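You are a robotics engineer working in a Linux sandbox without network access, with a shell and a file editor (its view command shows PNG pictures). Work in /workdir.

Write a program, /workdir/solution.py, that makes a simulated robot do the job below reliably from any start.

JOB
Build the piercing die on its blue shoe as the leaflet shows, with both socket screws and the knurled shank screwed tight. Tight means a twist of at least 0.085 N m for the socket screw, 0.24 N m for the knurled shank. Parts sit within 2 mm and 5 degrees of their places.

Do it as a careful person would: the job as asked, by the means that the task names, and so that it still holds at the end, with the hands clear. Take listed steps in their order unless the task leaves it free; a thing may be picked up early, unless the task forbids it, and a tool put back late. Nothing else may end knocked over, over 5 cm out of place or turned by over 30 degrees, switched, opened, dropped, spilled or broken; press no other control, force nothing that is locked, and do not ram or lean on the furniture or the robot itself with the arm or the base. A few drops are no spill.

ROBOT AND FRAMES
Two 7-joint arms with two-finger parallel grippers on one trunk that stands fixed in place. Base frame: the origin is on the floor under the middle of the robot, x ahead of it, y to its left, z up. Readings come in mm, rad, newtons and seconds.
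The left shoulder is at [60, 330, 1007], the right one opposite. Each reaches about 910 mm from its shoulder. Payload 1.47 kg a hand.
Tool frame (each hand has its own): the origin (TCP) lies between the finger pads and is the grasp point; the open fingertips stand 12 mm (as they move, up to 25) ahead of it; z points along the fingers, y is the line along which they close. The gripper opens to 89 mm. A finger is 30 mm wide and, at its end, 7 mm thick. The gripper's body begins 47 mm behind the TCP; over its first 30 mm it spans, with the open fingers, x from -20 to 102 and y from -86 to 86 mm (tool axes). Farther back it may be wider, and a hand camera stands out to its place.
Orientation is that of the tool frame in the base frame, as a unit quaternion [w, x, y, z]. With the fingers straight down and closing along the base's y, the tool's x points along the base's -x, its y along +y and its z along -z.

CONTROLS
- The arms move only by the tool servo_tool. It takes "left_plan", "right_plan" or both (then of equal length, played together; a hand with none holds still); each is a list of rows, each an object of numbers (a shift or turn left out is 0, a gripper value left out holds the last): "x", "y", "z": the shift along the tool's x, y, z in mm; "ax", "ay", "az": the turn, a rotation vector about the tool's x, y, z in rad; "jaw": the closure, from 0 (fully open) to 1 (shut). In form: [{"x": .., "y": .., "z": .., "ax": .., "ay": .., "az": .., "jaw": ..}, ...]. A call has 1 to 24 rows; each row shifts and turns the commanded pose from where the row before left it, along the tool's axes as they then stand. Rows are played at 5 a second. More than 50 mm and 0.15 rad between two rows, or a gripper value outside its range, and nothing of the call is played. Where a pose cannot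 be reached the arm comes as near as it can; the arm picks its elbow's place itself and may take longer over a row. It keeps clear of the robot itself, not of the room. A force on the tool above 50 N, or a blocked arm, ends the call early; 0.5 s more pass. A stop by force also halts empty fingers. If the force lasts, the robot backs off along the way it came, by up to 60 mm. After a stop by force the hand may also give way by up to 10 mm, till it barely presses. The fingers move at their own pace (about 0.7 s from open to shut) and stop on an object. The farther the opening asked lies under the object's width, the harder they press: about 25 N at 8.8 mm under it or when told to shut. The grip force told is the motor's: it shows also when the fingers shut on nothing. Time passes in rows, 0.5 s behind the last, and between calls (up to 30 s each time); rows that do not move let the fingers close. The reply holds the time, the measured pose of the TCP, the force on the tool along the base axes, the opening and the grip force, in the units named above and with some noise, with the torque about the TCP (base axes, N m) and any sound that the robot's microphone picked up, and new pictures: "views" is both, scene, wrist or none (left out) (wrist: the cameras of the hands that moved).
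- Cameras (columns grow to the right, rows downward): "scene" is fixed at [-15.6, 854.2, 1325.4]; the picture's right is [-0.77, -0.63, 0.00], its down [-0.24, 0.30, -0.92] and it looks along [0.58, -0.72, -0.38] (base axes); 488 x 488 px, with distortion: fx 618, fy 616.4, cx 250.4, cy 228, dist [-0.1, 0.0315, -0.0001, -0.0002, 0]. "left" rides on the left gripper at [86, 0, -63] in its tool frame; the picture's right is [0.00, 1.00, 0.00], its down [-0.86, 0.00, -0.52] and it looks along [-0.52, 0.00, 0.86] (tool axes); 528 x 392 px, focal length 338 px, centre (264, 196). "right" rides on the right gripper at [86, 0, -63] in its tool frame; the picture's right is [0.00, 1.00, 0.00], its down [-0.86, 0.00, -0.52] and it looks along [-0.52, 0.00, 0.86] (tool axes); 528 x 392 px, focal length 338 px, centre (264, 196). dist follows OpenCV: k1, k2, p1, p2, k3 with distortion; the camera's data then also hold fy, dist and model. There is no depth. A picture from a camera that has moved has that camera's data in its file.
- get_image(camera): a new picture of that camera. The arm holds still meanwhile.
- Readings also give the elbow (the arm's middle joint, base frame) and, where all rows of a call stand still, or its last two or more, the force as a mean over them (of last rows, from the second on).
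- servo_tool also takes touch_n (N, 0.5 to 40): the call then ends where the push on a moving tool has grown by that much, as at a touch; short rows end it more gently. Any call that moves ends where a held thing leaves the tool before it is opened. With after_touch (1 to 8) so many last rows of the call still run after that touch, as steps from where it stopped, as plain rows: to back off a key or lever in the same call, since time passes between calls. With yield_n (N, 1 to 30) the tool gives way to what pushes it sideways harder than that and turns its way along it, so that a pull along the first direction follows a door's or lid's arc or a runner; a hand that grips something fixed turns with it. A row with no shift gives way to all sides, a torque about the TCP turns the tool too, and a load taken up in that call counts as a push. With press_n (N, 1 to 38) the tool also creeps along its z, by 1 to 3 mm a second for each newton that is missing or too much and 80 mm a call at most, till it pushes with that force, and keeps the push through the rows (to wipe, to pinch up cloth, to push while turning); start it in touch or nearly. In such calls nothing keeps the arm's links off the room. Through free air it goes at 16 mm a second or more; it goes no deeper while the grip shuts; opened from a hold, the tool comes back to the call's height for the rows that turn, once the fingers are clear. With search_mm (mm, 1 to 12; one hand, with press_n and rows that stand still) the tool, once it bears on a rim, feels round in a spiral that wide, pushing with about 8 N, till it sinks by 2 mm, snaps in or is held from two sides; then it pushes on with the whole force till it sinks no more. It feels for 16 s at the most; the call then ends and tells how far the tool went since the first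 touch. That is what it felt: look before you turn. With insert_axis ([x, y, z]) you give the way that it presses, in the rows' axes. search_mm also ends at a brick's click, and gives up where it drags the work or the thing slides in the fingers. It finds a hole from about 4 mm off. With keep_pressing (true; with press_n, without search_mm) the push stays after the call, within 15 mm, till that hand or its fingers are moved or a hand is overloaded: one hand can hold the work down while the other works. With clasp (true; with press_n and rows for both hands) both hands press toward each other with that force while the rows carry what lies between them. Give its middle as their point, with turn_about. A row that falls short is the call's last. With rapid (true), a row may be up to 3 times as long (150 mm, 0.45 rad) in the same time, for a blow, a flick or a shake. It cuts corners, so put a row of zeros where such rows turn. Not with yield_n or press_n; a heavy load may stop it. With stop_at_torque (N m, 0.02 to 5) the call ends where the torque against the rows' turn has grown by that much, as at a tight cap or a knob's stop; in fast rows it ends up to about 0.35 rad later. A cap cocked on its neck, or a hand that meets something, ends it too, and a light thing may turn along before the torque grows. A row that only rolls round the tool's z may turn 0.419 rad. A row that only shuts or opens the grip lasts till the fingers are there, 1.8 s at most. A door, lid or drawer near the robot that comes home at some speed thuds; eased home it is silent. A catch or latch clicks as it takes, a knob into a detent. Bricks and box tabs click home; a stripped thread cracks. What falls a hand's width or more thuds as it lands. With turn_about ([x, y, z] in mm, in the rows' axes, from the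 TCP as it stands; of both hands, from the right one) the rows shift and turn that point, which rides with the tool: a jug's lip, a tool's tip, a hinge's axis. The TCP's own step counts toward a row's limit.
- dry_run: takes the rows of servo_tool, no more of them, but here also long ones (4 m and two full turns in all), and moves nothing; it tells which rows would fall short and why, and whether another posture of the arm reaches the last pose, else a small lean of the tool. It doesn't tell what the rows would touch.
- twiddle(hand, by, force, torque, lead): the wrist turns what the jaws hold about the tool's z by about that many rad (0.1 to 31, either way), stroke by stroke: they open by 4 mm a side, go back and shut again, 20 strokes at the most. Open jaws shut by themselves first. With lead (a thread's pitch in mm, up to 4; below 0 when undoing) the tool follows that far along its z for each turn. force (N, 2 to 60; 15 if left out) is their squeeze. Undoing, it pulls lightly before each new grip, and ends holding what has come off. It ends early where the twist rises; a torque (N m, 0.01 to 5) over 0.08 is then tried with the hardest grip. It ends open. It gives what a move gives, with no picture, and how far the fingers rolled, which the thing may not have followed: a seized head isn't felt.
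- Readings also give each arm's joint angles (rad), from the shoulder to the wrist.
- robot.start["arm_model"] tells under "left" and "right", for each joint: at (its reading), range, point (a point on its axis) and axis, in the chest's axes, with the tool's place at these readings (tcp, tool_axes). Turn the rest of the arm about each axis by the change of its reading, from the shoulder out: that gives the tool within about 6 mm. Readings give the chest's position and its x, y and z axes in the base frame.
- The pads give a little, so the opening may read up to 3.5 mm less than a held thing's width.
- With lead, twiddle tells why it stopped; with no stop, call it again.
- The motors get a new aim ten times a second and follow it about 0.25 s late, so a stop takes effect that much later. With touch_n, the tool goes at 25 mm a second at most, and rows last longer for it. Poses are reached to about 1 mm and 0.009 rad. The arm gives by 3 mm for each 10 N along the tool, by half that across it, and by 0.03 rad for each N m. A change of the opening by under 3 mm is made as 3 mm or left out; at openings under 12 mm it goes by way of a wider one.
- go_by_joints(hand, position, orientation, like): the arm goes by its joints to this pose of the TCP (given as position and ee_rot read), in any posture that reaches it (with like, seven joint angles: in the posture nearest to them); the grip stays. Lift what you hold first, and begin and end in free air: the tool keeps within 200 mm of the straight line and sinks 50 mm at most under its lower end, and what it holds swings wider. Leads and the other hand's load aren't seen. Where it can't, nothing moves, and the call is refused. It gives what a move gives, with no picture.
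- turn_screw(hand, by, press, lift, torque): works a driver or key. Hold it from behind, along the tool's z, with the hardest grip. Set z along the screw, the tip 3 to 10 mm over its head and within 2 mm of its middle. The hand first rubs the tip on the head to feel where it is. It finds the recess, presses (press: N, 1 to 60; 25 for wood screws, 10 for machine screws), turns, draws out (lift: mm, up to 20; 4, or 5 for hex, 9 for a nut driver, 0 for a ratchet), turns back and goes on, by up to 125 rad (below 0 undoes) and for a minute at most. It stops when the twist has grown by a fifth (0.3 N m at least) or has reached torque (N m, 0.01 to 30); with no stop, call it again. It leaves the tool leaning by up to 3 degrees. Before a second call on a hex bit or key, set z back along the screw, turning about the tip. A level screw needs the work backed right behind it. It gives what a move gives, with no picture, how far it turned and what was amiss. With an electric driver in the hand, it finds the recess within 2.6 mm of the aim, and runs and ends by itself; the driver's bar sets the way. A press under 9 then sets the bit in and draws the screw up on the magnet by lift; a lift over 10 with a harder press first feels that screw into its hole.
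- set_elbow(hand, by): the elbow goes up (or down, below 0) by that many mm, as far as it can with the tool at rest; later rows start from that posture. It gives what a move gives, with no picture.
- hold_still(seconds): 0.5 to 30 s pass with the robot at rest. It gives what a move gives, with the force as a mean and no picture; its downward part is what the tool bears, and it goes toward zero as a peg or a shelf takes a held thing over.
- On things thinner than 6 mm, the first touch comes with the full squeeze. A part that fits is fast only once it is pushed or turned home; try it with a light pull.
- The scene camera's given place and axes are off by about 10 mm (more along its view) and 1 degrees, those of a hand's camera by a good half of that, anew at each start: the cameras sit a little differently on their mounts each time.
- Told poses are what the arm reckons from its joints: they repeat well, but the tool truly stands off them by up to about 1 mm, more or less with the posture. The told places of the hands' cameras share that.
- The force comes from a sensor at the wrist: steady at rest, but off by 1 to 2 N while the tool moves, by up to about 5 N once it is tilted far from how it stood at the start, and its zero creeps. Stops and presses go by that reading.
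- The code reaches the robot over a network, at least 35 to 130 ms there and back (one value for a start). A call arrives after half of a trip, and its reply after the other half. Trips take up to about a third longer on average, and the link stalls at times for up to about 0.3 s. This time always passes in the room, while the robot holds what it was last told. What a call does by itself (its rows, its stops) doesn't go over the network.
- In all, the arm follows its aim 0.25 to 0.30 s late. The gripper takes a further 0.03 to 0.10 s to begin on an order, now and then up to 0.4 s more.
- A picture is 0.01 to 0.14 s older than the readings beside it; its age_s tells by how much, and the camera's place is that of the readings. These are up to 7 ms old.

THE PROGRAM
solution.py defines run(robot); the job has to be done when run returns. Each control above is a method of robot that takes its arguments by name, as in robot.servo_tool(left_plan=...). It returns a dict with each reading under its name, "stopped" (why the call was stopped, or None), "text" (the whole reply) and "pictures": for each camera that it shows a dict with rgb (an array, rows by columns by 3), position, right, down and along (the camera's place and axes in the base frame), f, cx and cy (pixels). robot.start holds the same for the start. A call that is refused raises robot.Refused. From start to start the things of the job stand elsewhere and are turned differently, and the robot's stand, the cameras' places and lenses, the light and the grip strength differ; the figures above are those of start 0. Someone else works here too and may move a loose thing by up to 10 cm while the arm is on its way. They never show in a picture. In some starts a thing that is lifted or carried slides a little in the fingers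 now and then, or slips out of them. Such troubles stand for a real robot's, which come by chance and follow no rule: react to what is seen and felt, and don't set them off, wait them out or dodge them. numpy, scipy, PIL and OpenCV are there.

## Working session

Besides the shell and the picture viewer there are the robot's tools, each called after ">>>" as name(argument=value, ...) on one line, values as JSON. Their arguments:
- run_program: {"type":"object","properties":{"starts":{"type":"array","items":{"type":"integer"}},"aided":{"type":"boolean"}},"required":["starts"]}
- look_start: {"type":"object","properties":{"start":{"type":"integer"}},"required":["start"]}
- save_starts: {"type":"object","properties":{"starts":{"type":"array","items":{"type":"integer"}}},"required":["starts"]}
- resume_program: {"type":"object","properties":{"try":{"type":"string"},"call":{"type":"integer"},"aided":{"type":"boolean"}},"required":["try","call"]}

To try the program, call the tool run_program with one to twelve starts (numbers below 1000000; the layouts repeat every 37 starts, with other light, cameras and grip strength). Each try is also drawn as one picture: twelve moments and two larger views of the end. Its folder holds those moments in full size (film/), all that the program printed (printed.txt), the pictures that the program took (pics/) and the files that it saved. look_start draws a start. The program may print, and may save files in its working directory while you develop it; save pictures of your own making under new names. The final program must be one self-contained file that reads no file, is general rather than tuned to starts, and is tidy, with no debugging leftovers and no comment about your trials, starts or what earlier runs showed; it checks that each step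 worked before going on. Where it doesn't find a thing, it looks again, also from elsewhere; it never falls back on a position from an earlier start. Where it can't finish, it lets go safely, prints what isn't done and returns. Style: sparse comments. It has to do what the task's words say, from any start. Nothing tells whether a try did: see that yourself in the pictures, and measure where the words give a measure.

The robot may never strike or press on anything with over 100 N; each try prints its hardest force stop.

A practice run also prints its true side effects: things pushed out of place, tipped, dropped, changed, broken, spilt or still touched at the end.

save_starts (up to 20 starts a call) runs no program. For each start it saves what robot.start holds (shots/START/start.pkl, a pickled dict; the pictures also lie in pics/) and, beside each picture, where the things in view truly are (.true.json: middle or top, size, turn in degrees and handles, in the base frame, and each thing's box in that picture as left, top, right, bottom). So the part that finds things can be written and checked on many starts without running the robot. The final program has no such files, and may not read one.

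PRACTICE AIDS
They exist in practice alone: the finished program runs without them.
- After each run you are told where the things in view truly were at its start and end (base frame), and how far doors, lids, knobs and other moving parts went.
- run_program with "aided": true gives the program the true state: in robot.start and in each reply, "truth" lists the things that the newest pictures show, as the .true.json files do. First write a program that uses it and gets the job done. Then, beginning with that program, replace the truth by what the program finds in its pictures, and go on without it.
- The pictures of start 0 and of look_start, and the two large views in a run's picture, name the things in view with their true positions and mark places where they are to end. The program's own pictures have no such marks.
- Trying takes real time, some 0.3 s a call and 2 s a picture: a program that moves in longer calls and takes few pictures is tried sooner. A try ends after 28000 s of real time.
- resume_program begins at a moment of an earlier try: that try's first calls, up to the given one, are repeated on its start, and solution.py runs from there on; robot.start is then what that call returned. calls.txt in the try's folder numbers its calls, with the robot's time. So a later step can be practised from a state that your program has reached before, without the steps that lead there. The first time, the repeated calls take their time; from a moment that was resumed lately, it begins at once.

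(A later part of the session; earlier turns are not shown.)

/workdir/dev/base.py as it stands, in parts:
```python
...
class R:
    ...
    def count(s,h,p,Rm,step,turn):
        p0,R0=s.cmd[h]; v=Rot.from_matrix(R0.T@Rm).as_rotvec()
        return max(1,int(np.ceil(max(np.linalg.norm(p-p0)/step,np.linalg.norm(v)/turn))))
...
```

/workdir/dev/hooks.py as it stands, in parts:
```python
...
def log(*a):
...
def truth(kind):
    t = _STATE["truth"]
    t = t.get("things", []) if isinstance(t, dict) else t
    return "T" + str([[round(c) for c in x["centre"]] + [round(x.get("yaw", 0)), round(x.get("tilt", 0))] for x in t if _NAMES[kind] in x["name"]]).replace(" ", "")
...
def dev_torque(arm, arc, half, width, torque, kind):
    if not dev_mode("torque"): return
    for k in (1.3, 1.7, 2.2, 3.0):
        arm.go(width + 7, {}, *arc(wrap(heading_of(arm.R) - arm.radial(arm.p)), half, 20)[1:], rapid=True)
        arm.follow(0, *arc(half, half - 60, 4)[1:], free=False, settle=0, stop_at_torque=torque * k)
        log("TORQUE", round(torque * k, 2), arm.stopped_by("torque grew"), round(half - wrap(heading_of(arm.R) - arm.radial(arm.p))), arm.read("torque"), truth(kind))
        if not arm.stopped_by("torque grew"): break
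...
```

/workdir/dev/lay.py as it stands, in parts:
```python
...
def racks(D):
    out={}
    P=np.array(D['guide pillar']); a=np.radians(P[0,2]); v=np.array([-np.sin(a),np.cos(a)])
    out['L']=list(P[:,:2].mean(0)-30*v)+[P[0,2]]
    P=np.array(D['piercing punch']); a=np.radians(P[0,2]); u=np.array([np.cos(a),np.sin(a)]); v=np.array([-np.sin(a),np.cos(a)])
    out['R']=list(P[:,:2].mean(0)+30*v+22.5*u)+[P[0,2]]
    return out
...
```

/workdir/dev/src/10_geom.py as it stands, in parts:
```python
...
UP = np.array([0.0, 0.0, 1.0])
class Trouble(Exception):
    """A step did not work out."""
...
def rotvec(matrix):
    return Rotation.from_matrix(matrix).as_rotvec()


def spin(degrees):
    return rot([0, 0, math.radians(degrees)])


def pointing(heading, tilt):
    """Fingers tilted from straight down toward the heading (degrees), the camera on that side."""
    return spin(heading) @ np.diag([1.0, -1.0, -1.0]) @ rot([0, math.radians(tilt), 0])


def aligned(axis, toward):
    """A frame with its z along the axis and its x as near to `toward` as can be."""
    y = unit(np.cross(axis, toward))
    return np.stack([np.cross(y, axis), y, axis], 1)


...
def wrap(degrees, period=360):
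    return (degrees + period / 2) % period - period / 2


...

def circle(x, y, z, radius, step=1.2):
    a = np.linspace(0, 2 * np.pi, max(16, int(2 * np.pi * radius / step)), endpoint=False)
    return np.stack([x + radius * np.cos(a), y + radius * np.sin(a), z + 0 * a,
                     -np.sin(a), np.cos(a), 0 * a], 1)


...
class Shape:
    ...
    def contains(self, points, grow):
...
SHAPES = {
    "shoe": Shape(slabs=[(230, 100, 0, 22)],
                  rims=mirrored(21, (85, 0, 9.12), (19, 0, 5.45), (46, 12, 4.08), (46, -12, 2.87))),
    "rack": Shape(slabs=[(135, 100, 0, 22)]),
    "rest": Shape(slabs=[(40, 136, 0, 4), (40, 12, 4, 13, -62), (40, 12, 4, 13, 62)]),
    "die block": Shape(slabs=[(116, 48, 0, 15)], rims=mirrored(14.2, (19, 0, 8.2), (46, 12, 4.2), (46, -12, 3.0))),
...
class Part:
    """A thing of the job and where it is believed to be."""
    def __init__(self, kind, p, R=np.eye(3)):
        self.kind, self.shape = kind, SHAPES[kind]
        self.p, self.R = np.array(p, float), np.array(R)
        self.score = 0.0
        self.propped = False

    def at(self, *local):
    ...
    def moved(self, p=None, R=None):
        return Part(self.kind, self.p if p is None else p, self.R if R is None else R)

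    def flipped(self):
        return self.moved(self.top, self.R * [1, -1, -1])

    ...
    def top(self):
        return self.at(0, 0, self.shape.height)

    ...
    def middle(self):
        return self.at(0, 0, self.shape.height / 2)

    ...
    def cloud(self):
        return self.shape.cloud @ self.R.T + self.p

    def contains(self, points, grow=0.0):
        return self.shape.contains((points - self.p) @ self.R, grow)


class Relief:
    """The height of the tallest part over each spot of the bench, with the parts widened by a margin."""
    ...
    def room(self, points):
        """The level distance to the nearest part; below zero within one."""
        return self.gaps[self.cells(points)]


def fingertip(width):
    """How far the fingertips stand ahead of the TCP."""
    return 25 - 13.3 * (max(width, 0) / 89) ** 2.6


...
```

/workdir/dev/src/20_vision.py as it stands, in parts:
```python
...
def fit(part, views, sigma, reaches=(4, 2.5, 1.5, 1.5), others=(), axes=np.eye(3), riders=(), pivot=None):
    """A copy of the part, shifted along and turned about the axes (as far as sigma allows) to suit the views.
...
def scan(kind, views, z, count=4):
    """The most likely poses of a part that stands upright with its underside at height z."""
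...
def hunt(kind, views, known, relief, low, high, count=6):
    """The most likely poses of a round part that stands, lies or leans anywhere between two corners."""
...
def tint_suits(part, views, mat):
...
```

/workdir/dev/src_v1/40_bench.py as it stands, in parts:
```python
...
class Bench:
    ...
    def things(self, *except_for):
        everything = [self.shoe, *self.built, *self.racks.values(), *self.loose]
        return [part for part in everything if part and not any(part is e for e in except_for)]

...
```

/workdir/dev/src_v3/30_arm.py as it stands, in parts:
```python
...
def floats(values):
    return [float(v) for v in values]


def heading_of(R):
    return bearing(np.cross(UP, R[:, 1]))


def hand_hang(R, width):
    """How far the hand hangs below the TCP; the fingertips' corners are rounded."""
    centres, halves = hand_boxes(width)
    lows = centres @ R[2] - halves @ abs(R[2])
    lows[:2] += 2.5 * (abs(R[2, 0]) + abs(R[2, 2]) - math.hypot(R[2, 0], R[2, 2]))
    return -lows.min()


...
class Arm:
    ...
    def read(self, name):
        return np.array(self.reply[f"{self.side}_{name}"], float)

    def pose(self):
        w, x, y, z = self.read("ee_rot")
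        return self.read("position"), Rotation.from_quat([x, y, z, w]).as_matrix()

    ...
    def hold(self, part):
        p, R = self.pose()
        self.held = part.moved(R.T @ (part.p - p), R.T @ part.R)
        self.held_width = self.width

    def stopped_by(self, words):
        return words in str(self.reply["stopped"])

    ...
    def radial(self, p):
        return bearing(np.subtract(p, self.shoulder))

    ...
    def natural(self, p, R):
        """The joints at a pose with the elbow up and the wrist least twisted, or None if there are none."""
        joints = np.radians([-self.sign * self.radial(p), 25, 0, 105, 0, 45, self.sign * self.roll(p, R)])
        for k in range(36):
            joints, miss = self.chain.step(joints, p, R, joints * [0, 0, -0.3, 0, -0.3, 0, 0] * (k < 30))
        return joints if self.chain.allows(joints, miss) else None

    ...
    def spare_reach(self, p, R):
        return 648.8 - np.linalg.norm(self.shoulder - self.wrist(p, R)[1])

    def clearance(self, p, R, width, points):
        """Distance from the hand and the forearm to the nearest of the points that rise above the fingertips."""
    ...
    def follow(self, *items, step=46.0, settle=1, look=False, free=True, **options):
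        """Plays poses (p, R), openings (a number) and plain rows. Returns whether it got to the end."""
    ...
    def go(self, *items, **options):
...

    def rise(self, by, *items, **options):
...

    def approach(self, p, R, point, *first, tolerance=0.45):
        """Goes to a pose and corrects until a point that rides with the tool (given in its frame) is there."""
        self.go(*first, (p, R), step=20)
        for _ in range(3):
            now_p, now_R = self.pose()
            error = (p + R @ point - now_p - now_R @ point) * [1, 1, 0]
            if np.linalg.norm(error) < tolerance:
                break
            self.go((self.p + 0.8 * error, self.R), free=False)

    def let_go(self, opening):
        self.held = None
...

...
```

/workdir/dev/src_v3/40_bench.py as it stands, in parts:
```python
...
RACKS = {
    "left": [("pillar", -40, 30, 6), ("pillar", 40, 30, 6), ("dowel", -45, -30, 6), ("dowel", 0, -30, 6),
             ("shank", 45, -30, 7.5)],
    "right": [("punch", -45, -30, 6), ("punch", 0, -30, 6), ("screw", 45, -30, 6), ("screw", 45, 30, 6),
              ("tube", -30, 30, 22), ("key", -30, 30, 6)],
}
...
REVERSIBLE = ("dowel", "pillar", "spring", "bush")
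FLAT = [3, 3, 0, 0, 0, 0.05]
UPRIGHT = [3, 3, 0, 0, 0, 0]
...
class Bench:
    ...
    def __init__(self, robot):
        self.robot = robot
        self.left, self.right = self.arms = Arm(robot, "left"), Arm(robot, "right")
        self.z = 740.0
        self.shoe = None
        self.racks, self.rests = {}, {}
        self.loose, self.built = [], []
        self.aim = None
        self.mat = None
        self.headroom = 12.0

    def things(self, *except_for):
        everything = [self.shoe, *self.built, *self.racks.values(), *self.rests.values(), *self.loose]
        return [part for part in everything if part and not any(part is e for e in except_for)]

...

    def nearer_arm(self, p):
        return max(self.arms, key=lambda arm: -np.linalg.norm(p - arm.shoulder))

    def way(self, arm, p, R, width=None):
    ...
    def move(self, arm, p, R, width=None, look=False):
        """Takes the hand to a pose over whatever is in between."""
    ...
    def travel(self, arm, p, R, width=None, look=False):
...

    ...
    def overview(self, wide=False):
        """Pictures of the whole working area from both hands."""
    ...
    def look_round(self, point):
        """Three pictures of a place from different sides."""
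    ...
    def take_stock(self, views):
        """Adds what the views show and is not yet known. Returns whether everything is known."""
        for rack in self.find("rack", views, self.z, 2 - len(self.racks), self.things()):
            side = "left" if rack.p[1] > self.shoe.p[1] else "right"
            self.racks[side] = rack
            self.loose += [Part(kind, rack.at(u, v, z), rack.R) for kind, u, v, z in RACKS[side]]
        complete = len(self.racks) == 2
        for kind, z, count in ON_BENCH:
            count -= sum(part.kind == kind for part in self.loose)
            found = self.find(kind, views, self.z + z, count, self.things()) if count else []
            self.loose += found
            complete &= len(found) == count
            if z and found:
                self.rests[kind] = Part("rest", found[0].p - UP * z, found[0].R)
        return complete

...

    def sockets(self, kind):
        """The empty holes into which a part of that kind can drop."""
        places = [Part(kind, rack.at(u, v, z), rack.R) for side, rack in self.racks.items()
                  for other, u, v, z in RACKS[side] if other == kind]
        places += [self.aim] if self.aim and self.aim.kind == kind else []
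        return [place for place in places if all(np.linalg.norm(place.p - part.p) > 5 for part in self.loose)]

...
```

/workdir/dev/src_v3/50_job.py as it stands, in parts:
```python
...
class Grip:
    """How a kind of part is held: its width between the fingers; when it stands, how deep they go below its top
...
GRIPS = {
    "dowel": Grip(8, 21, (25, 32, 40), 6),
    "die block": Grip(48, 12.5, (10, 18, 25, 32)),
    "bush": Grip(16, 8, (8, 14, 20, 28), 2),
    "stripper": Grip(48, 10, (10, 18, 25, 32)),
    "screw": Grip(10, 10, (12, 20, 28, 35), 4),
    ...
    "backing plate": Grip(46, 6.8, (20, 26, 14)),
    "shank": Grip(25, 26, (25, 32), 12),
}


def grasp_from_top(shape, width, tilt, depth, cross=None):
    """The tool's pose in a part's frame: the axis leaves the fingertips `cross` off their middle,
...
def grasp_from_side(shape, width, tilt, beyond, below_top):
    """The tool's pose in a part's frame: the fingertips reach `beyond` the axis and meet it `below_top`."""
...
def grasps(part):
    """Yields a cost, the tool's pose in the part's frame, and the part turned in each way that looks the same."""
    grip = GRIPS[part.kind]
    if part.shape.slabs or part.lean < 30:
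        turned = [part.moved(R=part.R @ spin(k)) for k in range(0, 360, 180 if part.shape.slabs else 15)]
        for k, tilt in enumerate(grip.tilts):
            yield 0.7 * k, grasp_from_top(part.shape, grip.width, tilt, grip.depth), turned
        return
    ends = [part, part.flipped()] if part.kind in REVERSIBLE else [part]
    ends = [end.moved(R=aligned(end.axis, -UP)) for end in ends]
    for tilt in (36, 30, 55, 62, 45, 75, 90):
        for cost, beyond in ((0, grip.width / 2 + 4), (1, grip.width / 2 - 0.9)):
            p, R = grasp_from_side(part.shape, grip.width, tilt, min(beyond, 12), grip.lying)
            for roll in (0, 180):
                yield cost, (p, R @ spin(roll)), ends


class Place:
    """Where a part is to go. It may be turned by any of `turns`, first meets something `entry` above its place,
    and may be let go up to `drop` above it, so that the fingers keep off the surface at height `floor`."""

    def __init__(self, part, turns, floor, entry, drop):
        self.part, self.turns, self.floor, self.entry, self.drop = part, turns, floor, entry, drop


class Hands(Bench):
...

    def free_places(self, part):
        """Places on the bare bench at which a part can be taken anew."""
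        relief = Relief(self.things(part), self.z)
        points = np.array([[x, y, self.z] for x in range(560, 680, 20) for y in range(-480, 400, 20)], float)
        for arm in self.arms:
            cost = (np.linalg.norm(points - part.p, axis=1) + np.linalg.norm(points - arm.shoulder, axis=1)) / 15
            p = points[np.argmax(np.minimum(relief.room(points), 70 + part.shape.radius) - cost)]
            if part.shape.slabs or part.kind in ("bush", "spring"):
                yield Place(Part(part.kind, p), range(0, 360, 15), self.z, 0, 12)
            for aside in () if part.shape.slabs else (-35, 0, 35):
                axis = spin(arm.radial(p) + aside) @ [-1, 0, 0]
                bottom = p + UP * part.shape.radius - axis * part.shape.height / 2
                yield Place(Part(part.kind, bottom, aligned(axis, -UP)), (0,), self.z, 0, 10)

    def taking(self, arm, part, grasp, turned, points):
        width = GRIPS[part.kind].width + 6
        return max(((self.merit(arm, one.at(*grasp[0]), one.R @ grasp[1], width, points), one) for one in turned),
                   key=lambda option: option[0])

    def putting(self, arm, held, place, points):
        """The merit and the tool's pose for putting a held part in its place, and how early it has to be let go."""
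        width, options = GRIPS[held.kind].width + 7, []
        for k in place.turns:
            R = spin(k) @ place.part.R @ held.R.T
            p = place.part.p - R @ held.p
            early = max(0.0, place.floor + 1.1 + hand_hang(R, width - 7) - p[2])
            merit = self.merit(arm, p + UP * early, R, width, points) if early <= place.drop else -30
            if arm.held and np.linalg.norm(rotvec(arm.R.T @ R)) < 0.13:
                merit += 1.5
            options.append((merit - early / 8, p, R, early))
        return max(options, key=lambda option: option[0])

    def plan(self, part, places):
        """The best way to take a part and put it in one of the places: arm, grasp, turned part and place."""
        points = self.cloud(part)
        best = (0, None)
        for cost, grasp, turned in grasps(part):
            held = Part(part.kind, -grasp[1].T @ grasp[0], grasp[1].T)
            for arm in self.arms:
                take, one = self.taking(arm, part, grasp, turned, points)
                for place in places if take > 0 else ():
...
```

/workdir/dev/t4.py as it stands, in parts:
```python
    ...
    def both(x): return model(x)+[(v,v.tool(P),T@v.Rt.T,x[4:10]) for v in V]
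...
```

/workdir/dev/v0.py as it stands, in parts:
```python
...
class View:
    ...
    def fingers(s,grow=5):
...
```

View /workdir/start0/pics/000_scene.png

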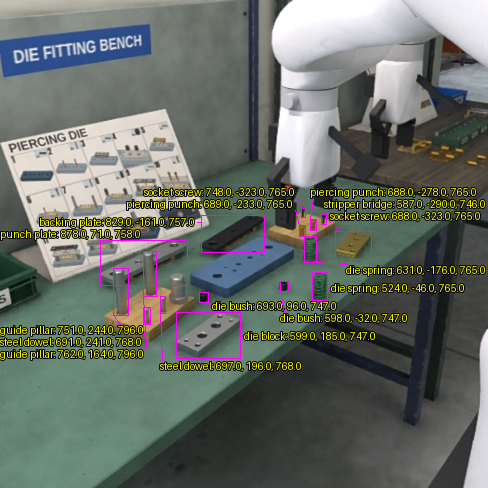

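```bash
cd /workdir/runs; ls | tail -12; for d in 013*; do echo $d; grep -E "hooked|start|slow|press|fast|rapid|mid|raise" $d/log.txt | cut -c1-260; done 2>/dev/null | tail -42
```

```text
011_start0
011_start1
011_start2
011_start3
012_start0
012_start1
012_start4
012_start5
013_start0
013_start1
013_start2
013_start3
013_start0
  18    55 layout 0 /workdir/runs/013_start0 
  23    85 hooked [ 0.22 -0.47 -1.82] [-1.7 -0.6  0.1] 
  24    85 start [-1.7 -0.6  0.1] [('punch plate', [878.0, 71.0, 758.0], -90.0, 0)] #0
  26    87 slow [-1.5 -2.3  1.5] [('punch plate', [878.0, 76.0, 757.0], -90.0, 0)] #1
  28    88 slow [-0.9 -1.   2.7] [('punch plate', [879.0, 86.0, 757.0], -90.0, 0)] #2
  30    89 slow [-1.4 -2.7  2.3] [('punch plate', [879.0, 91.0, 757.0], -90.0, 0)] #3
  32    91 slow [-1.4 -2.6  2.2] [('punch plate', [879.0, 101.0, 757.0], -89.0, 0)] #4
  34    92 slow [-1.2  0.2  1. ] [('punch plate', [879.0, 119.0, 757.0], -89.0, 0)] #5
  36    95 slowback [-1.6  3.6  1.3] [('punch plate', [879.0, 76.0, 757.0], -89.0, 0)] #6
  38    97 fast [-1.6 -1.5  0.3] [('punch plate', [879.0, 116.0, 757.0], -89.0, 0)] #7
  40    98 fastback [-1.4  0.7  0.1] [('punch plate', [878.0, 75.0, 757.0], -89.0, 0)] #8
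013_start1
  18    52 layout 1 /workdir/runs/013_start1 
  23    83 hooked [-0.27 -1.14 -2.71] [1.2 1.  0.4] 
  24    83 start [1.2 1.  0.4] [('punch plate', [842.0, 78.0, 757.0], -95.0, 0)] #0
  26    84 fast [2.1 1.1 0.5] [('punch plate', [847.0, 124.0, 757.0], -95.0, 0)] #1
  28    86 fastback [0.1 1.8 1. ] [('punch plate', [842.0, 79.0, 757.0], -95.0, 0)] #2
  30    86 rapid [1.9 2.5 0.8] [('punch plate', [847.0, 126.0, 757.0], -95.0, 0)] #3
  32    88 fastback [-0.5  2.2  1.6] [('punch plate', [842.0, 80.0, 757.0], -95.0, 0)] #4
  34    89 mid [ 0.6 -1.1  1.4] [('punch plate', [845.0, 121.0, 757.0], -95.0, 0)] #5
013_start2
  18    51 layout 2 /workdir/runs/013_start2 
  23    82 hooked [ 0.4  -0.97 -2.17] [ 0.7 -0.7  5.4] 
  24    82 start [ 0.7 -0.7  5.4] [('punch plate', [874.0, 59.0, 757.0], -91.0, 0), ('plate rest', [874.0, 59.0, 746.0], -91.0, 0)] #0
  26    83 raise [ 1.8 -1.9  4.6] [('punch plate', [874.0, 59.0, 757.0], -91.0, 0), ('plate rest', [874.0, 59.0, 746.0], -91.0, 0)] #1
  28    86 slowraised [ 1.8 -2.7  4.3] [('punch plate', [874.0, 104.0, 757.0], -91.0, 0), ('plate rest', [874.0, 101.0, 746.0], -91.0, 0)] #2
  30    88 slowback [1.4 3.6 4.7] [('punch plate', [873.0, 63.0, 758.0], -92.0, 0), ('plate rest', [874.0, 92.0, 746.0], -91.0, 0)] #3
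  32    90 mid [ 1.7 -1.9  4.9] [('punch plate', [874.0, 103.0, 757.0], -91.0, 0), ('plate rest', [875.0, 124.0, 746.0], -91.0, 0)] #4
  34    92 midback [2.2 2.7 4.7] [('punch plate', [873.0, 63.0, 758.0], -91.0, 0), ('plate rest', [875.0, 92.0, 746.0], -91.0, 0)] #5
  36    92 fast [3.  1.  4.7] [('punch plate', [874.0, 106.0, 757.0], -91.0, 0), ('plate rest', [877.0, 126.0, 746.0], -92.0, 0)] #6
013_start3
  18    54 layout 3 /workdir/runs/013_start3 
  23    88 hooked [ 0.18 -0.19 -2.67] [-1.2  1.3  0.4] 
  24    88 start [-1.2  1.3  0.4] [('punch plate', [821.0, 77.0, 757.0], -93.0, 0)] #0
  26    90 slow [-1.2 -1.7  0.7] [('punch plate', [822.0, 82.0, 757.0], -93.0, 0)] #1
  28    91 press [-3.  -0.9  6.7] [('punch plate', [822.0, 83.0, 757.0], -93.0, 0)] #2
  30    93 slowpressed [-1.4 -3.   8.1] [('punch plate', [825.0, 101.0, 757.0], -93.0, 0)] #3
  32    94 slowpressed [-0.3  3.4  8.8] [('punch plate', [829.0, 129.0, 758.0], -92.0, 1)] #4
  34    96 fastpressed [-0.3  0.7  2.7] [('punch plate', [833.0, 164.0, 759.0], -90.0, 8)] #5
```

```bash
cd /workdir/dev; python3 - <<'EOF'
import re
def sub(path, old, new, n=1):
    s = open(path).read()
    assert s.count(old) >= 1, (path, old[:60])
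    if n == 1: assert s.count(old) == 1, (path, old[:60], s.count(old))
    open(path, "w").write(s.replace(old, new))

sub("src/10_geom.py", "        self.propped = False\n", "")
sub("src/10_geom.py", '''def circle(x, y, z, radius, step=1.2):''', '''def distance(a, b):
    return float(np.linalg.norm(np.subtract(a, b)))


def level(vector):
    return vector * np.array([1.0, 1.0, 0.0])


def circle(x, y, z, radius, step=1.2):''')

B = "src/40_bench.py"
sub(B, "        self.racks, self.rests = {}, {}\n", "        self.racks, self.homes = {}, []\n")
sub(B, "*self.racks.values(), *self.rests.values(), *self.loose]", "*self.racks.values(), *self.loose]")
sub(B, '''    def nearer_arm(self, p):
        return max(self.arms, key=lambda arm: -np.linalg.norm(p - arm.shoulder))
''', '''    def nearer_arm(self, p):
        return min(self.arms, key=lambda arm: (bool(arm.held), distance(p, arm.shoulder)))
''')
sub(B, '''                self.rests[kind] = Part("rest", found[0].p - UP * z, found[0].R)
''', '''                self.homes.append(Part("rest", found[0].p - UP * z, found[0].R @ spin(90)))
                self.loose.append(self.homes[-1].moved())
''')
s = open(B).read()
i = s.index("    def sockets(self, kind):")
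s = s[:i] + '''    def riders(self, base):
        """What moves with the shoe or a rack."""
        if base is self.shoe:
            return list({*self.built, self.aim} - {None})
        return [part for part in self.loose if part.lean < 10 and base.contains(part.p, 2)]

    def shift(self, base, seen):
        origin, turn = base.p, spin(wrap(seen.yaw - base.yaw, 180))
        for part in [*self.riders(base), base]:
            part.p, part.R = origin + level(seen.p - origin) + turn @ (part.p - origin), turn @ part.R

    def track(self, base, views):
        """Follows the shoe or a rack to where the views show it, if it has been moved."""
        others = self.things(base, *self.riders(base))
        stayed = fit(base, views, FLAT, others=others)
        found = [fit(guess, views, FLAT, others=others) for guess in scan(base.kind, views, self.z, 3)
                 if guess.score > 0.2 and distance(guess.p, base.p) < 130 and abs(wrap(guess.yaw - base.yaw, 180)) < 50]
        seen = max([stayed, *found], key=lambda part: part.score + 0.08 * (part is stayed))
        log("track", base.kind, seen.p - base.p, round(wrap(seen.yaw - base.yaw, 180), 1), round(seen.score, 2), round(stayed.score, 2))
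        if seen.score > 0.45 and tint_suits(seen, views, self.mat):
            self.shift(base, seen)

    def sockets(self, kind):
        """The empty holes into which a part of that kind can drop."""
        places = [Part(kind, rack.at(u, v, z), rack.R) for side, rack in self.racks.items()
                  for other, u, v, z in RACKS[side] if other == kind]
        places += [self.aim] if self.aim and self.aim.kind == kind else []
        return [place for place in places if all(distance(place.p, part.p) > 5 for part in self.loose)]

    def spot(self, kind, views, near, reach):
        """The part of that kind, in any pose, that best suits the views within reach of a point."""
        known, flat = self.things(), bool(SHAPES[kind].slabs)
        for socket in self.sockets(kind):
            part = fit(socket, views, [1, 1, 1, 0, 0, 0], (3, 2, 1.5), known)
            log("  socket", part.p - socket.p, round(part.score, 2))
            if part.score > 0.55 and distance(part.p, socket.p) < 3 + 3 * (kind in ("screw", "shank")):
                return part.moved([*part.p[:2], socket.p[2]])
        if flat:
            heights = [0] if kind == "rest" else [0, 9, 22, 37] + [52, 72, 104] * (distance(near, self.shoe.p) < 220)
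            guesses = [guess for z in heights for guess in scan(kind, views, self.z + z, 3 if z else 5)]
        else:
            low, high = np.maximum(near[:2] - reach, [470, -660]), np.minimum(near[:2] + reach, [915, 600])
            guesses = hunt(kind, views, known, Relief(known, self.z), low, high)
        found = []
        for guess in guesses:
            if distance(guess.middle[:2], near[:2]) > 1.5 * reach:
                continue
            part = guess
            for reaches in ((6, 4, 3), (2.5, 1.5, 1.5))[not flat:]:
                part = fit(part, views, [3, 3, 3, 0.1, 0.1, 0.1 * flat], reaches, known, part.R)
            taken = any(other.contains(part.middle, -2) or distance(other.middle, part.middle) < 4 for other in known)
            if not taken and part.score > 0.35 and tint_suits(part, views, self.mat):
                found.append((guess.score + part.score, part))
            if part.score > 0.3: log("  guess", kind, part.middle, part.axis, round(guess.score, 2), round(part.score, 2), taken, tint_suits(part, views, self.mat))
        for view in views: log("spot", kind, view, *[part for _, part in sorted(found, key=lambda pair: -pair[0])[:1]], *known)
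        if not found:
            return None
        part = max(found, key=lambda pair: pair[0])[1]
        if kind in REVERSIBLE and part.axis[2] < 0:
            part = part.flipped()
        settled = fit(part.settled(self.z), views, FLAT if flat or part.lean > 30 else UPRIGHT, others=known)
        log("  settled", settled.middle - part.middle, round(settled.score, 2), round(part.score, 2))
        return settled if settled.score > part.score - 0.06 and distance(settled.middle, part.middle) < 8 else part

    def search(self, kind, near):
        """Finds a part that is not where it was: first near that place, then all over the bench."""
        views = self.look_round(near)
        for rack in self.racks.values():
            if distance(rack.p[:2], near[:2]) < 130:
                self.track(rack, views)
        part = self.spot(kind, views, near, 130)
        if part is None:
            part = self.spot(kind, self.overview(wide=True), self.shoe.p, 700)
        if part and distance(part.middle[:2], near[:2]) > 60:
            part = self.spot(kind, self.look_round(part.middle), part.middle, 50)
        if part is None:
            raise Trouble(f"the {kind} was not found")
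        log("found", kind, part.middle, part.axis, round(part.yaw, 1), truth(kind))
        self.loose.insert(0, part)
        return part

    def forget(self, part):
        self.loose = [other for other in self.loose if other is not part]

    def find_anew(self, part, near=None):
        self.forget(part)
        return self.search(part.kind, part.middle if near is None else near)
'''
open(B, "w").write(s)

J = "src/50_job.py"
sub(J, '''    "shank": Grip(25, 26, (25, 32), 12),
''', '''    "shank": Grip(25, 26, (25, 32), 12),
    "rest": Grip(12, 7.5, (35, 45, 55, 25)),
''')
sub(J, '''        for k, tilt in enumerate(grip.tilts):
            yield 0.7 * k, grasp_from_top(part.shape, grip.width, tilt, grip.depth), turned
        return
''', '''        aside = [0, part.shape.slabs[-1][4] if part.shape.slabs else 0, 0]
        for (k, tilt), (cost, share) in product(enumerate(grip.tilts), ((0, 1), (9, 0.65))):
            p, R = grasp_from_top(part.shape, grip.width, tilt, share * grip.depth)
            yield 0.7 * k + cost, (p + aside, R), turned
        return
''')
sub(J, '''        for cost, beyond in ((0, grip.width / 2 + 4), (1, grip.width / 2 - 0.9)):
            p, R = grasp_from_side(part.shape, grip.width, tilt, min(beyond, 12), grip.lying)
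''', '''        for cost, beyond, below_top in ((0, 4, grip.lying), (1, -0.9, grip.lying), (9, -0.9, 1.5 * grip.lying + 3)):
            p, R = grasp_from_side(part.shape, grip.width, tilt, min(grip.width / 2 + beyond, 12), below_top)
''')
sub(J, '''class Place:''', '''def tip_pose(point, R):
    """The pose at which the lower corner of the shut fingertips rests on a point."""
    return point + UP * 2.5 - R @ [-12.5, 0, fingertip(0) - 2.5], R


class Place:''')
s = open(J).read()
i = s.index("    def free_places(self, part):")
s = s[:i] + '''    def free_places(self, part):
        """Places on the bare bench at which a part can be taken anew."""
        relief = Relief(self.things(part), self.z)
        points = np.array([[x, y, self.z] for x in range(560, 780, 20) for y in range(-540, 460, 20)], float)
        for arm in self.arms:
            cost = (np.linalg.norm(points - part.p, axis=1) + np.linalg.norm(points - arm.shoulder, axis=1)) / 15
            p = points[np.argmax(np.minimum(relief.room(points), 70 + part.shape.radius) - cost)]
            clouds = {k: Part(part.kind, p, spin(k)).cloud() for k in range(0, 360, 15)}
            turns = [k for k, cloud in clouds.items() if relief.room(cloud).min() > 8 and cloud[:, 0].min() > 500]
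            if turns and (part.kind not in ("screw", "shank") or part.lean < 30):
                yield Place(Part(part.kind, p), turns, self.z, 0, 12)
            for aside in () if part.shape.slabs else (-35, 0, 35):
                axis = spin(arm.radial(p) + aside) @ [-1, 0, 0]
                lying = Part(part.kind, p - axis * part.shape.height / 2, aligned(axis, -UP))
                yield Place(lying.settled(self.z), (0,), self.z, 0, 10)

    def taking(self, arm, part, grasp, turned, points):
        width = GRIPS[part.kind].width + 6
        return max(((self.merit(arm, one.at(*grasp[0]), one.R @ grasp[1], width, points), one) for one in turned),
                   key=lambda option: option[0])

    def putting(self, arm, held, place, points):
        """The merit and the tool's pose for putting a held part in its place, and how early it has to be let go."""
        width, options = GRIPS[held.kind].width + 7, []
        for k in place.turns:
            R = spin(k) @ place.part.R @ held.R.T
            p = place.part.p - R @ held.p
            early = max(0.0, place.floor + 1.1 + hand_hang(R, width - 7) - p[2])
            merit = -30
            if early <= place.drop + 2.5 * bool(arm.held):
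                merit = self.merit(arm, p + UP * early, R, width, points)
            if arm.held and np.linalg.norm(rotvec(arm.R.T @ R)) < 0.13:
                merit += 1.5
            options.append((merit - early / 8, p, R, early))
        return max(options, key=lambda option: option[0])

    def plan(self, part, places):
        """The best way to take a part and put it in one of the places: arm, grasp, turned part and place."""
        points = self.cloud(part)
        best = (-np.inf, None)
        for cost, grasp, turned in grasps(part):
            held = Part(part.kind, -grasp[1].T @ grasp[0], grasp[1].T)
            for arm in self.arms if best[0] < 22 - cost else ():
                take, one = self.taking(arm, part, grasp, turned, points)
                for place in places if take > 0 else ():
                    put = self.putting(arm, held, place, points)[0]
                    merit = min(take, put) + 0.1 * (take + put) - cost + 0.3 * (not arm.parked)
                    merit += 8 * (place.part.lean < 1)
                    if put > -1 and merit > best[0] and arm.natural(one.at(*grasp[0]), one.R @ grasp[1]) is not None:
                        best = (merit, (arm, grasp, one, place), cost, round(take, 1), round(put, 1))
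        log("plan", part.kind, *([best[1][0].side, round(math.degrees(math.acos(-best[1][1][1][2, 2]))), round(heading_of(best[1][2].R @ best[1][1][1])), *best[2:]] if best[1] else ["none"]))
        return best[1]

    def take(self, arm, part, grasp, turned, sure=False):
        """Looks at a part from close by and picks it up. Returns whether that worked."""
        grip, others = GRIPS[part.kind], self.things(part)
        standing = part.lean < 30 or bool(part.shape.slabs)
        clear = grip.depth if standing else grip.width + 4
        way_up = part.axis if standing else UP
        self.travel(arm, turned.at(*grasp[0]) + way_up * (clear + (40 if part.shape.slabs else 22)),
                    turned.R @ grasp[1], max(grip.width + 22, 34), look=True)
        view, seen = arm.view(), turned
        sigma = FLAT if part.shape.slabs else UPRIGHT if standing else [0.3, 0.3, 0, 0, 0, 0.01]
        for reaches in ((9, 6, 4), (3, 2, 1.5, 1.5))[not standing:]:
            seen = fit(seen, [view], sigma, reaches, others)
        log("seen", part.kind, seen.p - turned.p, round(wrap(seen.yaw - turned.yaw), 2), "score", round(seen.score, 2), view, seen)
        if seen.score < (0.35 if standing else 0.15):
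            if not sure:
                return False
            seen = turned
        p, R = seen.at(*grasp[0]), seen.R @ grasp[1]
        slack = 12 if arm.clearance(p, R, grip.width + 12, self.cloud(part)) > 3 else 6
        arm.approach(p + way_up * (clear + 3), R, np.zeros(3), grip.width + slack, tolerance=slack / 8)
        goal = [*(arm.p - way_up * (clear + 3))[:2], p[2]]
        if arm.follow((goal, arm.R), step=8, touch_n=7) or arm.p[2] < p[2] + 2:
            arm.go(0, {}, free=False)
            log("shut", arm.width, arm.read("grasp_force"), arm.read("ft_force"), arm.pose()[0] - p)
            if abs(arm.width - grip.width) < 2.5:
                arm.hold(seen)
                arm.held.p[1], arm.held.R = -(grasp[1].T @ grasp[0])[1], grasp[1].T
                self.forget(part)
                arm.go((arm.p + way_up * 24, arm.R), step=8, settle=0)
                return True
            arm.let_go(max(arm.width + 6, grip.width + slack))
        return False

    def check_hold(self, arm, view):
        """Corrects the held part's pose for any sliding in the fingers."""
        p, R = arm.pose()
        axes = aligned(UP, np.cross(UP, R[:, 1]))
        load = seen = arm.load()
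        tips = load.kind != "bush"
        for slide, reaches in ((5, (9, 6, 4, 3)), (1, (2, 1.5, 1.5))):
            seen = fit(seen, [view], [0.3 * tips, 0, slide, 0, 0.04 * tips, 0], reaches, axes=axes,
                       pivot=p + R @ [-5, 0, 17])
        log("inhand", axes.T @ (seen.p - load.p), np.degrees(rotvec(axes.T @ seen.R @ load.R.T @ axes))[1], round(seen.score, 2), view, seen)
        if seen.score > 0.4:
            arm.hold(seen)

    def check_die(self, arm, view):
        """Moves the die to where this hand's camera sees it. Returns whether it is seen."""
        hidden = self.loose + ([arm.load()] if arm.held else [])
        for reaches in ((5, 3, 2, 1.5, 1.5), (16, 12, 8, 5, 3, 2, 1.5)):
            shoe = fit(self.shoe, [view], [2, 2, 1, 0, 0, 0.01], reaches, hidden, riders=self.built)
            log("die", shoe.p - self.shoe.p, round(shoe.yaw - self.shoe.yaw, 2), "score", round(shoe.score, 2), view, shoe)
            if shoe.score > (0.4 if distance(shoe.p, self.shoe.p) < 1.2 else 0.55):
                self.shift(self.shoe, shoe)
                return True
        return False

    def set_down(self, arm, place):
        """Puts the held part on the bare bench."""
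        _, p, R, early = self.putting(arm, arm.held, place, self.cloud())
        self.travel(arm, p + UP * (early + 20), R)
        arm.follow((p + UP * (early or -3), R), step=5, touch_n=5, free=False)
        arm.dropped = arm.load()
        arm.let_go(arm.width + 12)
        arm.rise(40, step=15)

    def unload(self, arm):
        if arm.held:
            points = self.cloud()
            self.set_down(arm, max(self.free_places(arm.load()),
                                   key=lambda place: self.putting(arm, arm.held, place, points)[0]))

    def hover(self, arm, place):
        """Carries the held part over its seat, and looks at both. Returns whether the die was seen."""
        _, p, R, _ = self.putting(arm, arm.held, place, self.cloud())
        hides_die = arm.held.shape.radius > 90
        aside = spin(heading_of(R)) @ [-70, 0, 0] * hides_die
        self.travel(arm, p + aside + UP * (place.entry + 22), R, look=True)
        view = arm.view()
        self.check_hold(arm, view)
        return self.check_die(arm, view)

    def insert(self, arm, place, proud):
        """Lowers the held part into its seat, where it may stay `proud`, and lets go.

        Returns how far it was left to drop.
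        """
        seat = place.part
        for search in (4, 7):
            if not self.hover(arm, place):
                self.track(self.shoe, self.look_round(self.shoe.top))
                self.hover(arm, place)
            merit, p, R, early = self.putting(arm, arm.held, place, self.cloud())
            if merit < -5:
                raise Trouble(f"the {seat.kind} is held badly")
            if distance(p[:2], arm.p[:2]) > 20:
                arm.go((p + UP * (place.entry + 18), R), step=20)
            arm.approach(p + UP * (place.entry + 3), R, arm.held.p)
            log("above", arm.load().p - seat.p, "entry", round(place.entry, 1), "early", round(early, 1), "merit", round(merit, 1))
            lowest = arm.p - UP * (place.entry + 3 - (early if early > 1 else -3))
            arm.follow((lowest, arm.R), step=6, touch_n=9, free=False)
            log("down", arm.load().p - seat.p, arm.read("ft_force"))
            allowed = seat.p[2] + min(max(early, proud) + 2.5, place.entry - 1)
            if arm.load().p[2] > allowed:
                arm.press(14, {}, {}, search_mm=search)
                log("search", arm.load().p - seat.p, arm.read("ft_force"))
            left = arm.load().p[2] - seat.p[2]
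            if arm.load().p[2] <= allowed:
                arm.let_go(arm.width + 7)
                return left
            arm.rise(place.entry + 8 - left, step=10)
        raise Trouble(f"the {seat.kind} does not go in")

    def press_home(self, arm, seat, above, force):
        """Pushes a part down with the shut fingertips. Returns how far its top then stands proud."""
        p, R = tip_pose(seat.top, pointing(heading_of(arm.R), max(12.0, math.degrees(math.acos(-arm.R[2, 2])))))
        arm.go((np.array([*arm.p[:2], p[2] + above + 5]), arm.R), 0, (p + UP * (above + 5), R), {}, step=15)
        arm.follow((arm.p - UP * (above + 10), arm.R), step=4, touch_n=7, free=False)
        log("pressed", arm.pose()[0] - p, arm.read("ft_force"))
        if arm.pose()[0][2] > p[2] + 1.2:
            arm.press(force, {}, {}, search_mm=2)
            log("wiggled", arm.pose()[0] - p, arm.read("ft_force"))
        return arm.pose()[0][2] - p[2]

    def straighten(self, arm, seat, proud, side):
        """Pinches a part that is stuck askew, lifts it a little and lets it drop again."""
        width, points = GRIPS[seat.kind].width, self.cloud()
        stuck = seat.moved(seat.p + UP * proud)
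        grasp = grasp_from_top(seat.shape, width, 10, min(proud - 1, 6), -7)
        aside = side * min(self.stroke_range(arm, stuck, grasp, points), 45)
        p, R = self.stroke(arm, stuck, grasp, aside, aside)[0]
        arm.rise(15, width + 7, step=15, settle=0)
        self.move(arm, p + UP * 14, R)
        arm.follow((p, R), step=4, touch_n=7)
        arm.go(0, {}, (arm.p + UP * 1.5, arm.R), {}, width + 7, {}, free=False)
        log("straightened", truth(seat.kind))

    def drive_home(self, arm, seat, above):
        for force, side in ((14, 1), (22, -1), (28, 0), (28, None)):
            proud = self.press_home(arm, seat, above, force)
            if proud < 1.5:
                return
            if proud > 3 and side is not None:
                self.straighten(arm, seat, proud, side)
            above = proud + 2
        arm.dropped = seat.moved(seat.p + UP * proud)
        raise Trouble(f"the {seat.kind} does not go home")

    def check_seated(self, arm, seat):
        """Backs away and looks whether a part stands in its seat."""
        arm.rise(max(seat.top[2] + 18 + hand_hang(arm.R, arm.width) - arm.p[2], 5), step=15, settle=0)
        arm.go(max(GRIPS[seat.kind].width + 22, 44), look=True)
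        view = arm.view()
        seen = fit(seat, [view], [0.5, 0.5, 3, 0, 0, 0], (6, 4, 2.5, 1.5), self.things())
        log("sits", seen.p - seat.p, round(seen.score, 2), truth(seat.kind), view, seen)
        if seen.score < 0.2:
            arm.dropped = seat.moved()
            raise Trouble(f"the {seat.kind} is not in its seat")

    @staticmethod
    def stroke(arm, part, grasp, first, last, step=7.5, lift=0.0):
        """Poses on an arc round a part, between two angles from the radial (degrees)."""
        angles = arm.radial(part.p) + np.linspace(first, last, int(abs(last - first) / step) + 2)
        return [(part.p + spin(angle) @ grasp[0] + UP * lift, spin(angle) @ grasp[1]) for angle in angles]

    def stroke_range(self, arm, part, grasp, points):
        """How far to either side of the radial a hand can swing round a part, in degrees."""
        half = 0
        while half < 90 and all(arm.spare_reach(p + UP * 40, R) > 3
                                and arm.clearance(p, R, GRIPS[part.kind].width + 7, points) > 1
                                for p, R in self.stroke(arm, part, grasp, -half - 7.5, half + 7.5, 360)):
            half += 7.5
        return half

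    def tighten(self, part, thread):
        """Screws a part down with the fingers until the torque stops two strokes in a row at their start."""
        width, points = GRIPS[part.kind].width, self.cloud(part)
        options = [(self.stroke_range(arm, part, grasp, points), arm, grasp) for arm in self.arms for grasp in
                   (grasp_from_top(part.shape, width, tilt, thread.depth, -0.6 * tilt) for tilt in thread.tilts)]
        half, arm, grasp = max(options, key=lambda option: option[0])
        log("strokes", arm.side, half, round(math.degrees(math.acos(-grasp[1][2, 2]))))
        if half < 15:
            raise Trouble(f"there is no room to turn the {part.kind}")

        def arc(*angles, **options):
            return self.stroke(arm, part, grasp, *angles, **options)

        self.travel(arm, *arc(0, 0, lift=thread.depth + 26)[0], width + 24, look=True)
        self.check_die(arm, arm.view())
        arm.go(width + 8, *arc(0, half, lift=thread.depth + 16), settle=0)
        if not arm.follow(arc(half, half)[0], step=8, touch_n=7):
            raise Trouble(f"the fingers met something beside the {part.kind}")
        stops, slow = 0, part.turns > 0
        for _ in range(int(9 * 180 / half) + 4):
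            # Weak fingers slide round a tight head before they reach the full torque.
            torque = thread.torque if part.turns < thread.turns + 1.2 else thread.least
            arm.follow(0, *arc(half, -half, 7.6 if slow else 15)[1:], free=False, settle=0, stop_at_torque=torque,
                       **({} if slow else {"rapid": True}))
            at = wrap(heading_of(arm.R) - arm.radial(part.p))
            log("stroke", arm.width, arm.read("ft_force"), round(half - at), round(part.turns, 1), torque, arm.stopped_by("torque grew"), truth(part.kind))
            if not arm.stopped_by("left the tool") and abs(arm.width - width) > 2.5:
                arm.let_go(width + 8)
                raise Trouble(f"the {part.kind} is not between the fingers")
            stopped = arm.stopped_by("torque grew")
            stops = stops + 1 if stopped and slow and half - at < 40 else 0
            slow = slow or stopped
            part.turns += (half - at) / 360 * (not stops)
            if stops == 2:
                dev_torque(arm, arc, half, width, torque, part.kind)
                arm.let_go(width + 7)
                arm.rise(thread.depth + 15, step=15, settle=0)
                return
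            arm.go(width + 7, {}, *arc(at, half, 20)[1:], rapid=True)
        raise Trouble(f"the {part.kind} does not get tight")
'''
open(J, "w").write(s)
sub("src/10_geom.py", "        self.score = 0.0\n", "        self.score = 0.0\n        self.turns = 0.0\n")
sub("src/30_arm.py", '''    def approach(self,''', '''    def press(self, force, *items, **options):
        """Plays the items while the tool pushes straight down."""
        return self.follow(*items, press_n=float(np.clip(force, 1, 38)), insert_axis=floats(-self.R[2]), settle=0,
                           **options)

    def approach(self,''')
EOF
grep -n "stroke" /workdir/runs/012_start1/log.txt | cut -c1-150 | head -50
```

```text
93: 134   308 strokes left 60.0 14 
95: 139   323 stroke 9.5 [ 2.4 -0.6 -0.7] -60 T[[722,-4,780,168,0],[698,-96,780,-115,0]] 
96: 141   330 stroke 9.5 [ 4.  -2.2  1. ] -60 T[[722,-4,779,50,0],[698,-96,780,-115,0]] 
97: 143   336 stroke 9.5 [ 2.2 -0.1  1.6] -60 T[[722,-4,779,-68,0],[698,-96,780,-115,0]] 
98: 145   342 stroke 9.5 [ 3.  -0.7  1.4] -60 T[[722,-4,779,170,0],[698,-96,780,-115,0]] 
99: 147   348 stroke 9.5 [2.5 0.  4.1] -60 T[[722,-4,778,52,0],[698,-96,780,-115,0]] 
100: 149   354 stroke 9.5 [4.  0.3 3.1] -60 T[[722,-4,778,-66,0],[698,-96,780,-115,0]] 
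101: 151   361 stroke 9.5 [5.3 1.1 3.6] -60 T[[722,-4,778,174,0],[698,-96,780,-115,0]] 
102: 153   368 stroke 9.2 [2.1 3.1 6.9] -60 T[[722,-4,777,62,0],[698,-96,780,-115,0]] 
103: 155   374 stroke 8.8 [2.7 3.3 6.1] -60 T[[722,-4,777,-57,0],[698,-96,780,-115,0]] 
104: 157   381 stroke 8.3 [3.3 3.  5.6] -60 T[[722,-4,777,-176,0],[698,-96,780,-115,0]] 
106: 159   392 stroke 8.3 [1.9 1.9 2.5] -60 T[[722,-4,776,64,0],[698,-96,780,-115,0]] 
107: 161   399 stroke 8.3 [-2.4  0.4 -0.7] -60 T[[722,-4,776,-56,0],[698,-96,780,-115,0]] 
108: 163   404 stroke 8.8 [-2.3  1.6  0.8] 34 T[[722,-4,776,-80,0],[698,-96,780,-115,0]] 
109: 165   408 stroke 8.8 [-1.8  1.1  0.6] 33 T[[722,-4,776,-81,0],[698,-96,780,-115,0]] 
110: 167   412 stroke 8.8 [-1.9  0.7  0.5] 33 T[[722,-4,776,-81,0],[698,-96,780,-115,0]] 
112: 171   420 strokes right 90.0 10 
114: 176   437 stroke 9.5 [1.9 0.6 2. ] -90 T[[722,-4,776,-82,0],[698,-96,779,69,0]] 
115: 178   446 stroke 9.5 [ 1.9 -0.1  2.6] -90 T[[722,-4,776,-81,0],[698,-96,779,-109,0]] 
116: 180   454 stroke 9.5 [-0.3 -0.4  3.7] -90 T[[722,-4,776,-81,0],[698,-96,778,72,0]] 
117: 182   463 stroke 9.5 [-1.8 -1.3  6.3] -90 T[[722,-4,776,-80,0],[698,-96,778,-106,0]] 
118: 184   472 stroke 9.5 [-1.4 -0.1  5.5] -90 T[[722,-4,776,-80,0],[698,-96,777,77,0]] 
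119: 186   479 stroke 9.5 [-4.3 -0.7  6. ] -90 T[[722,-4,776,-78,0],[698,-96,777,-100,0]] 
120: 188   488 stroke 8.8 [-3.1 -0.4  6.1] -90 T[[722,-4,776,-73,0],[698,-96,776,81,0]] 
121: 190   496 stroke 8.3 [-3.1 -0.2  6.6] -90 T[[722,-4,776,-70,0],[698,-96,776,-99,0]] 
122: 192   502 stroke 8.8 [-0.5 -0.4  2.8] 71 T[[722,-4,776,-69,0],[698,-96,776,-120,0]] 
123: 194   505 stroke 8.8 [-0.2 -0.4  3. ] 67 T[[722,-4,776,-69,0],[698,-96,776,-121,0]] 
124: 196   509 stroke 8.8 [-0.1 -0.7  1.8] 67 T[[722,-4,776,-69,0],[698,-96,776,-121,0]] 
240: 328   811 strokes right 75.0 7 
243: 332   822 stroke 24.8 [-2.  -2.2  1.9] -75 T[] 
244: 334   828 stroke 24.8 [-1.7 -2.5  0.8] -75 T[] 
245: 336   834 stroke 24.8 [-1.3 -2.6  1.2] -75 T[] 
246: 338   841 stroke 24.8 [-0.9 -1.8  0.9] -75 T[] 
247: 340   847 stroke 24.8 [-0.8 -1.3  0.8] -75 T[] 
248: 342   853 stroke 24.8 [-0.5 -1.3  0.9] -75 T[] 
249: 344   859 stroke 24.8 [-1.  -1.6  0.9] -75 T[] 
250: 346   866 stroke 24.8 [-0.5 -0.9  0.8] -75 T[] 
251: 348   874 stroke 24.8 [-0.5 -0.1  1. ] -75 T[] 
252: 350   880 stroke 24.8 [1.6 0.  1.1] -37 T[] 
253: 352   886 stroke 24.8 [0.  0.1 1.4] 55 T[] 
254: 354   889 stroke 24.8 [-0.3 -0.1  1. ] 74 T[] 
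```

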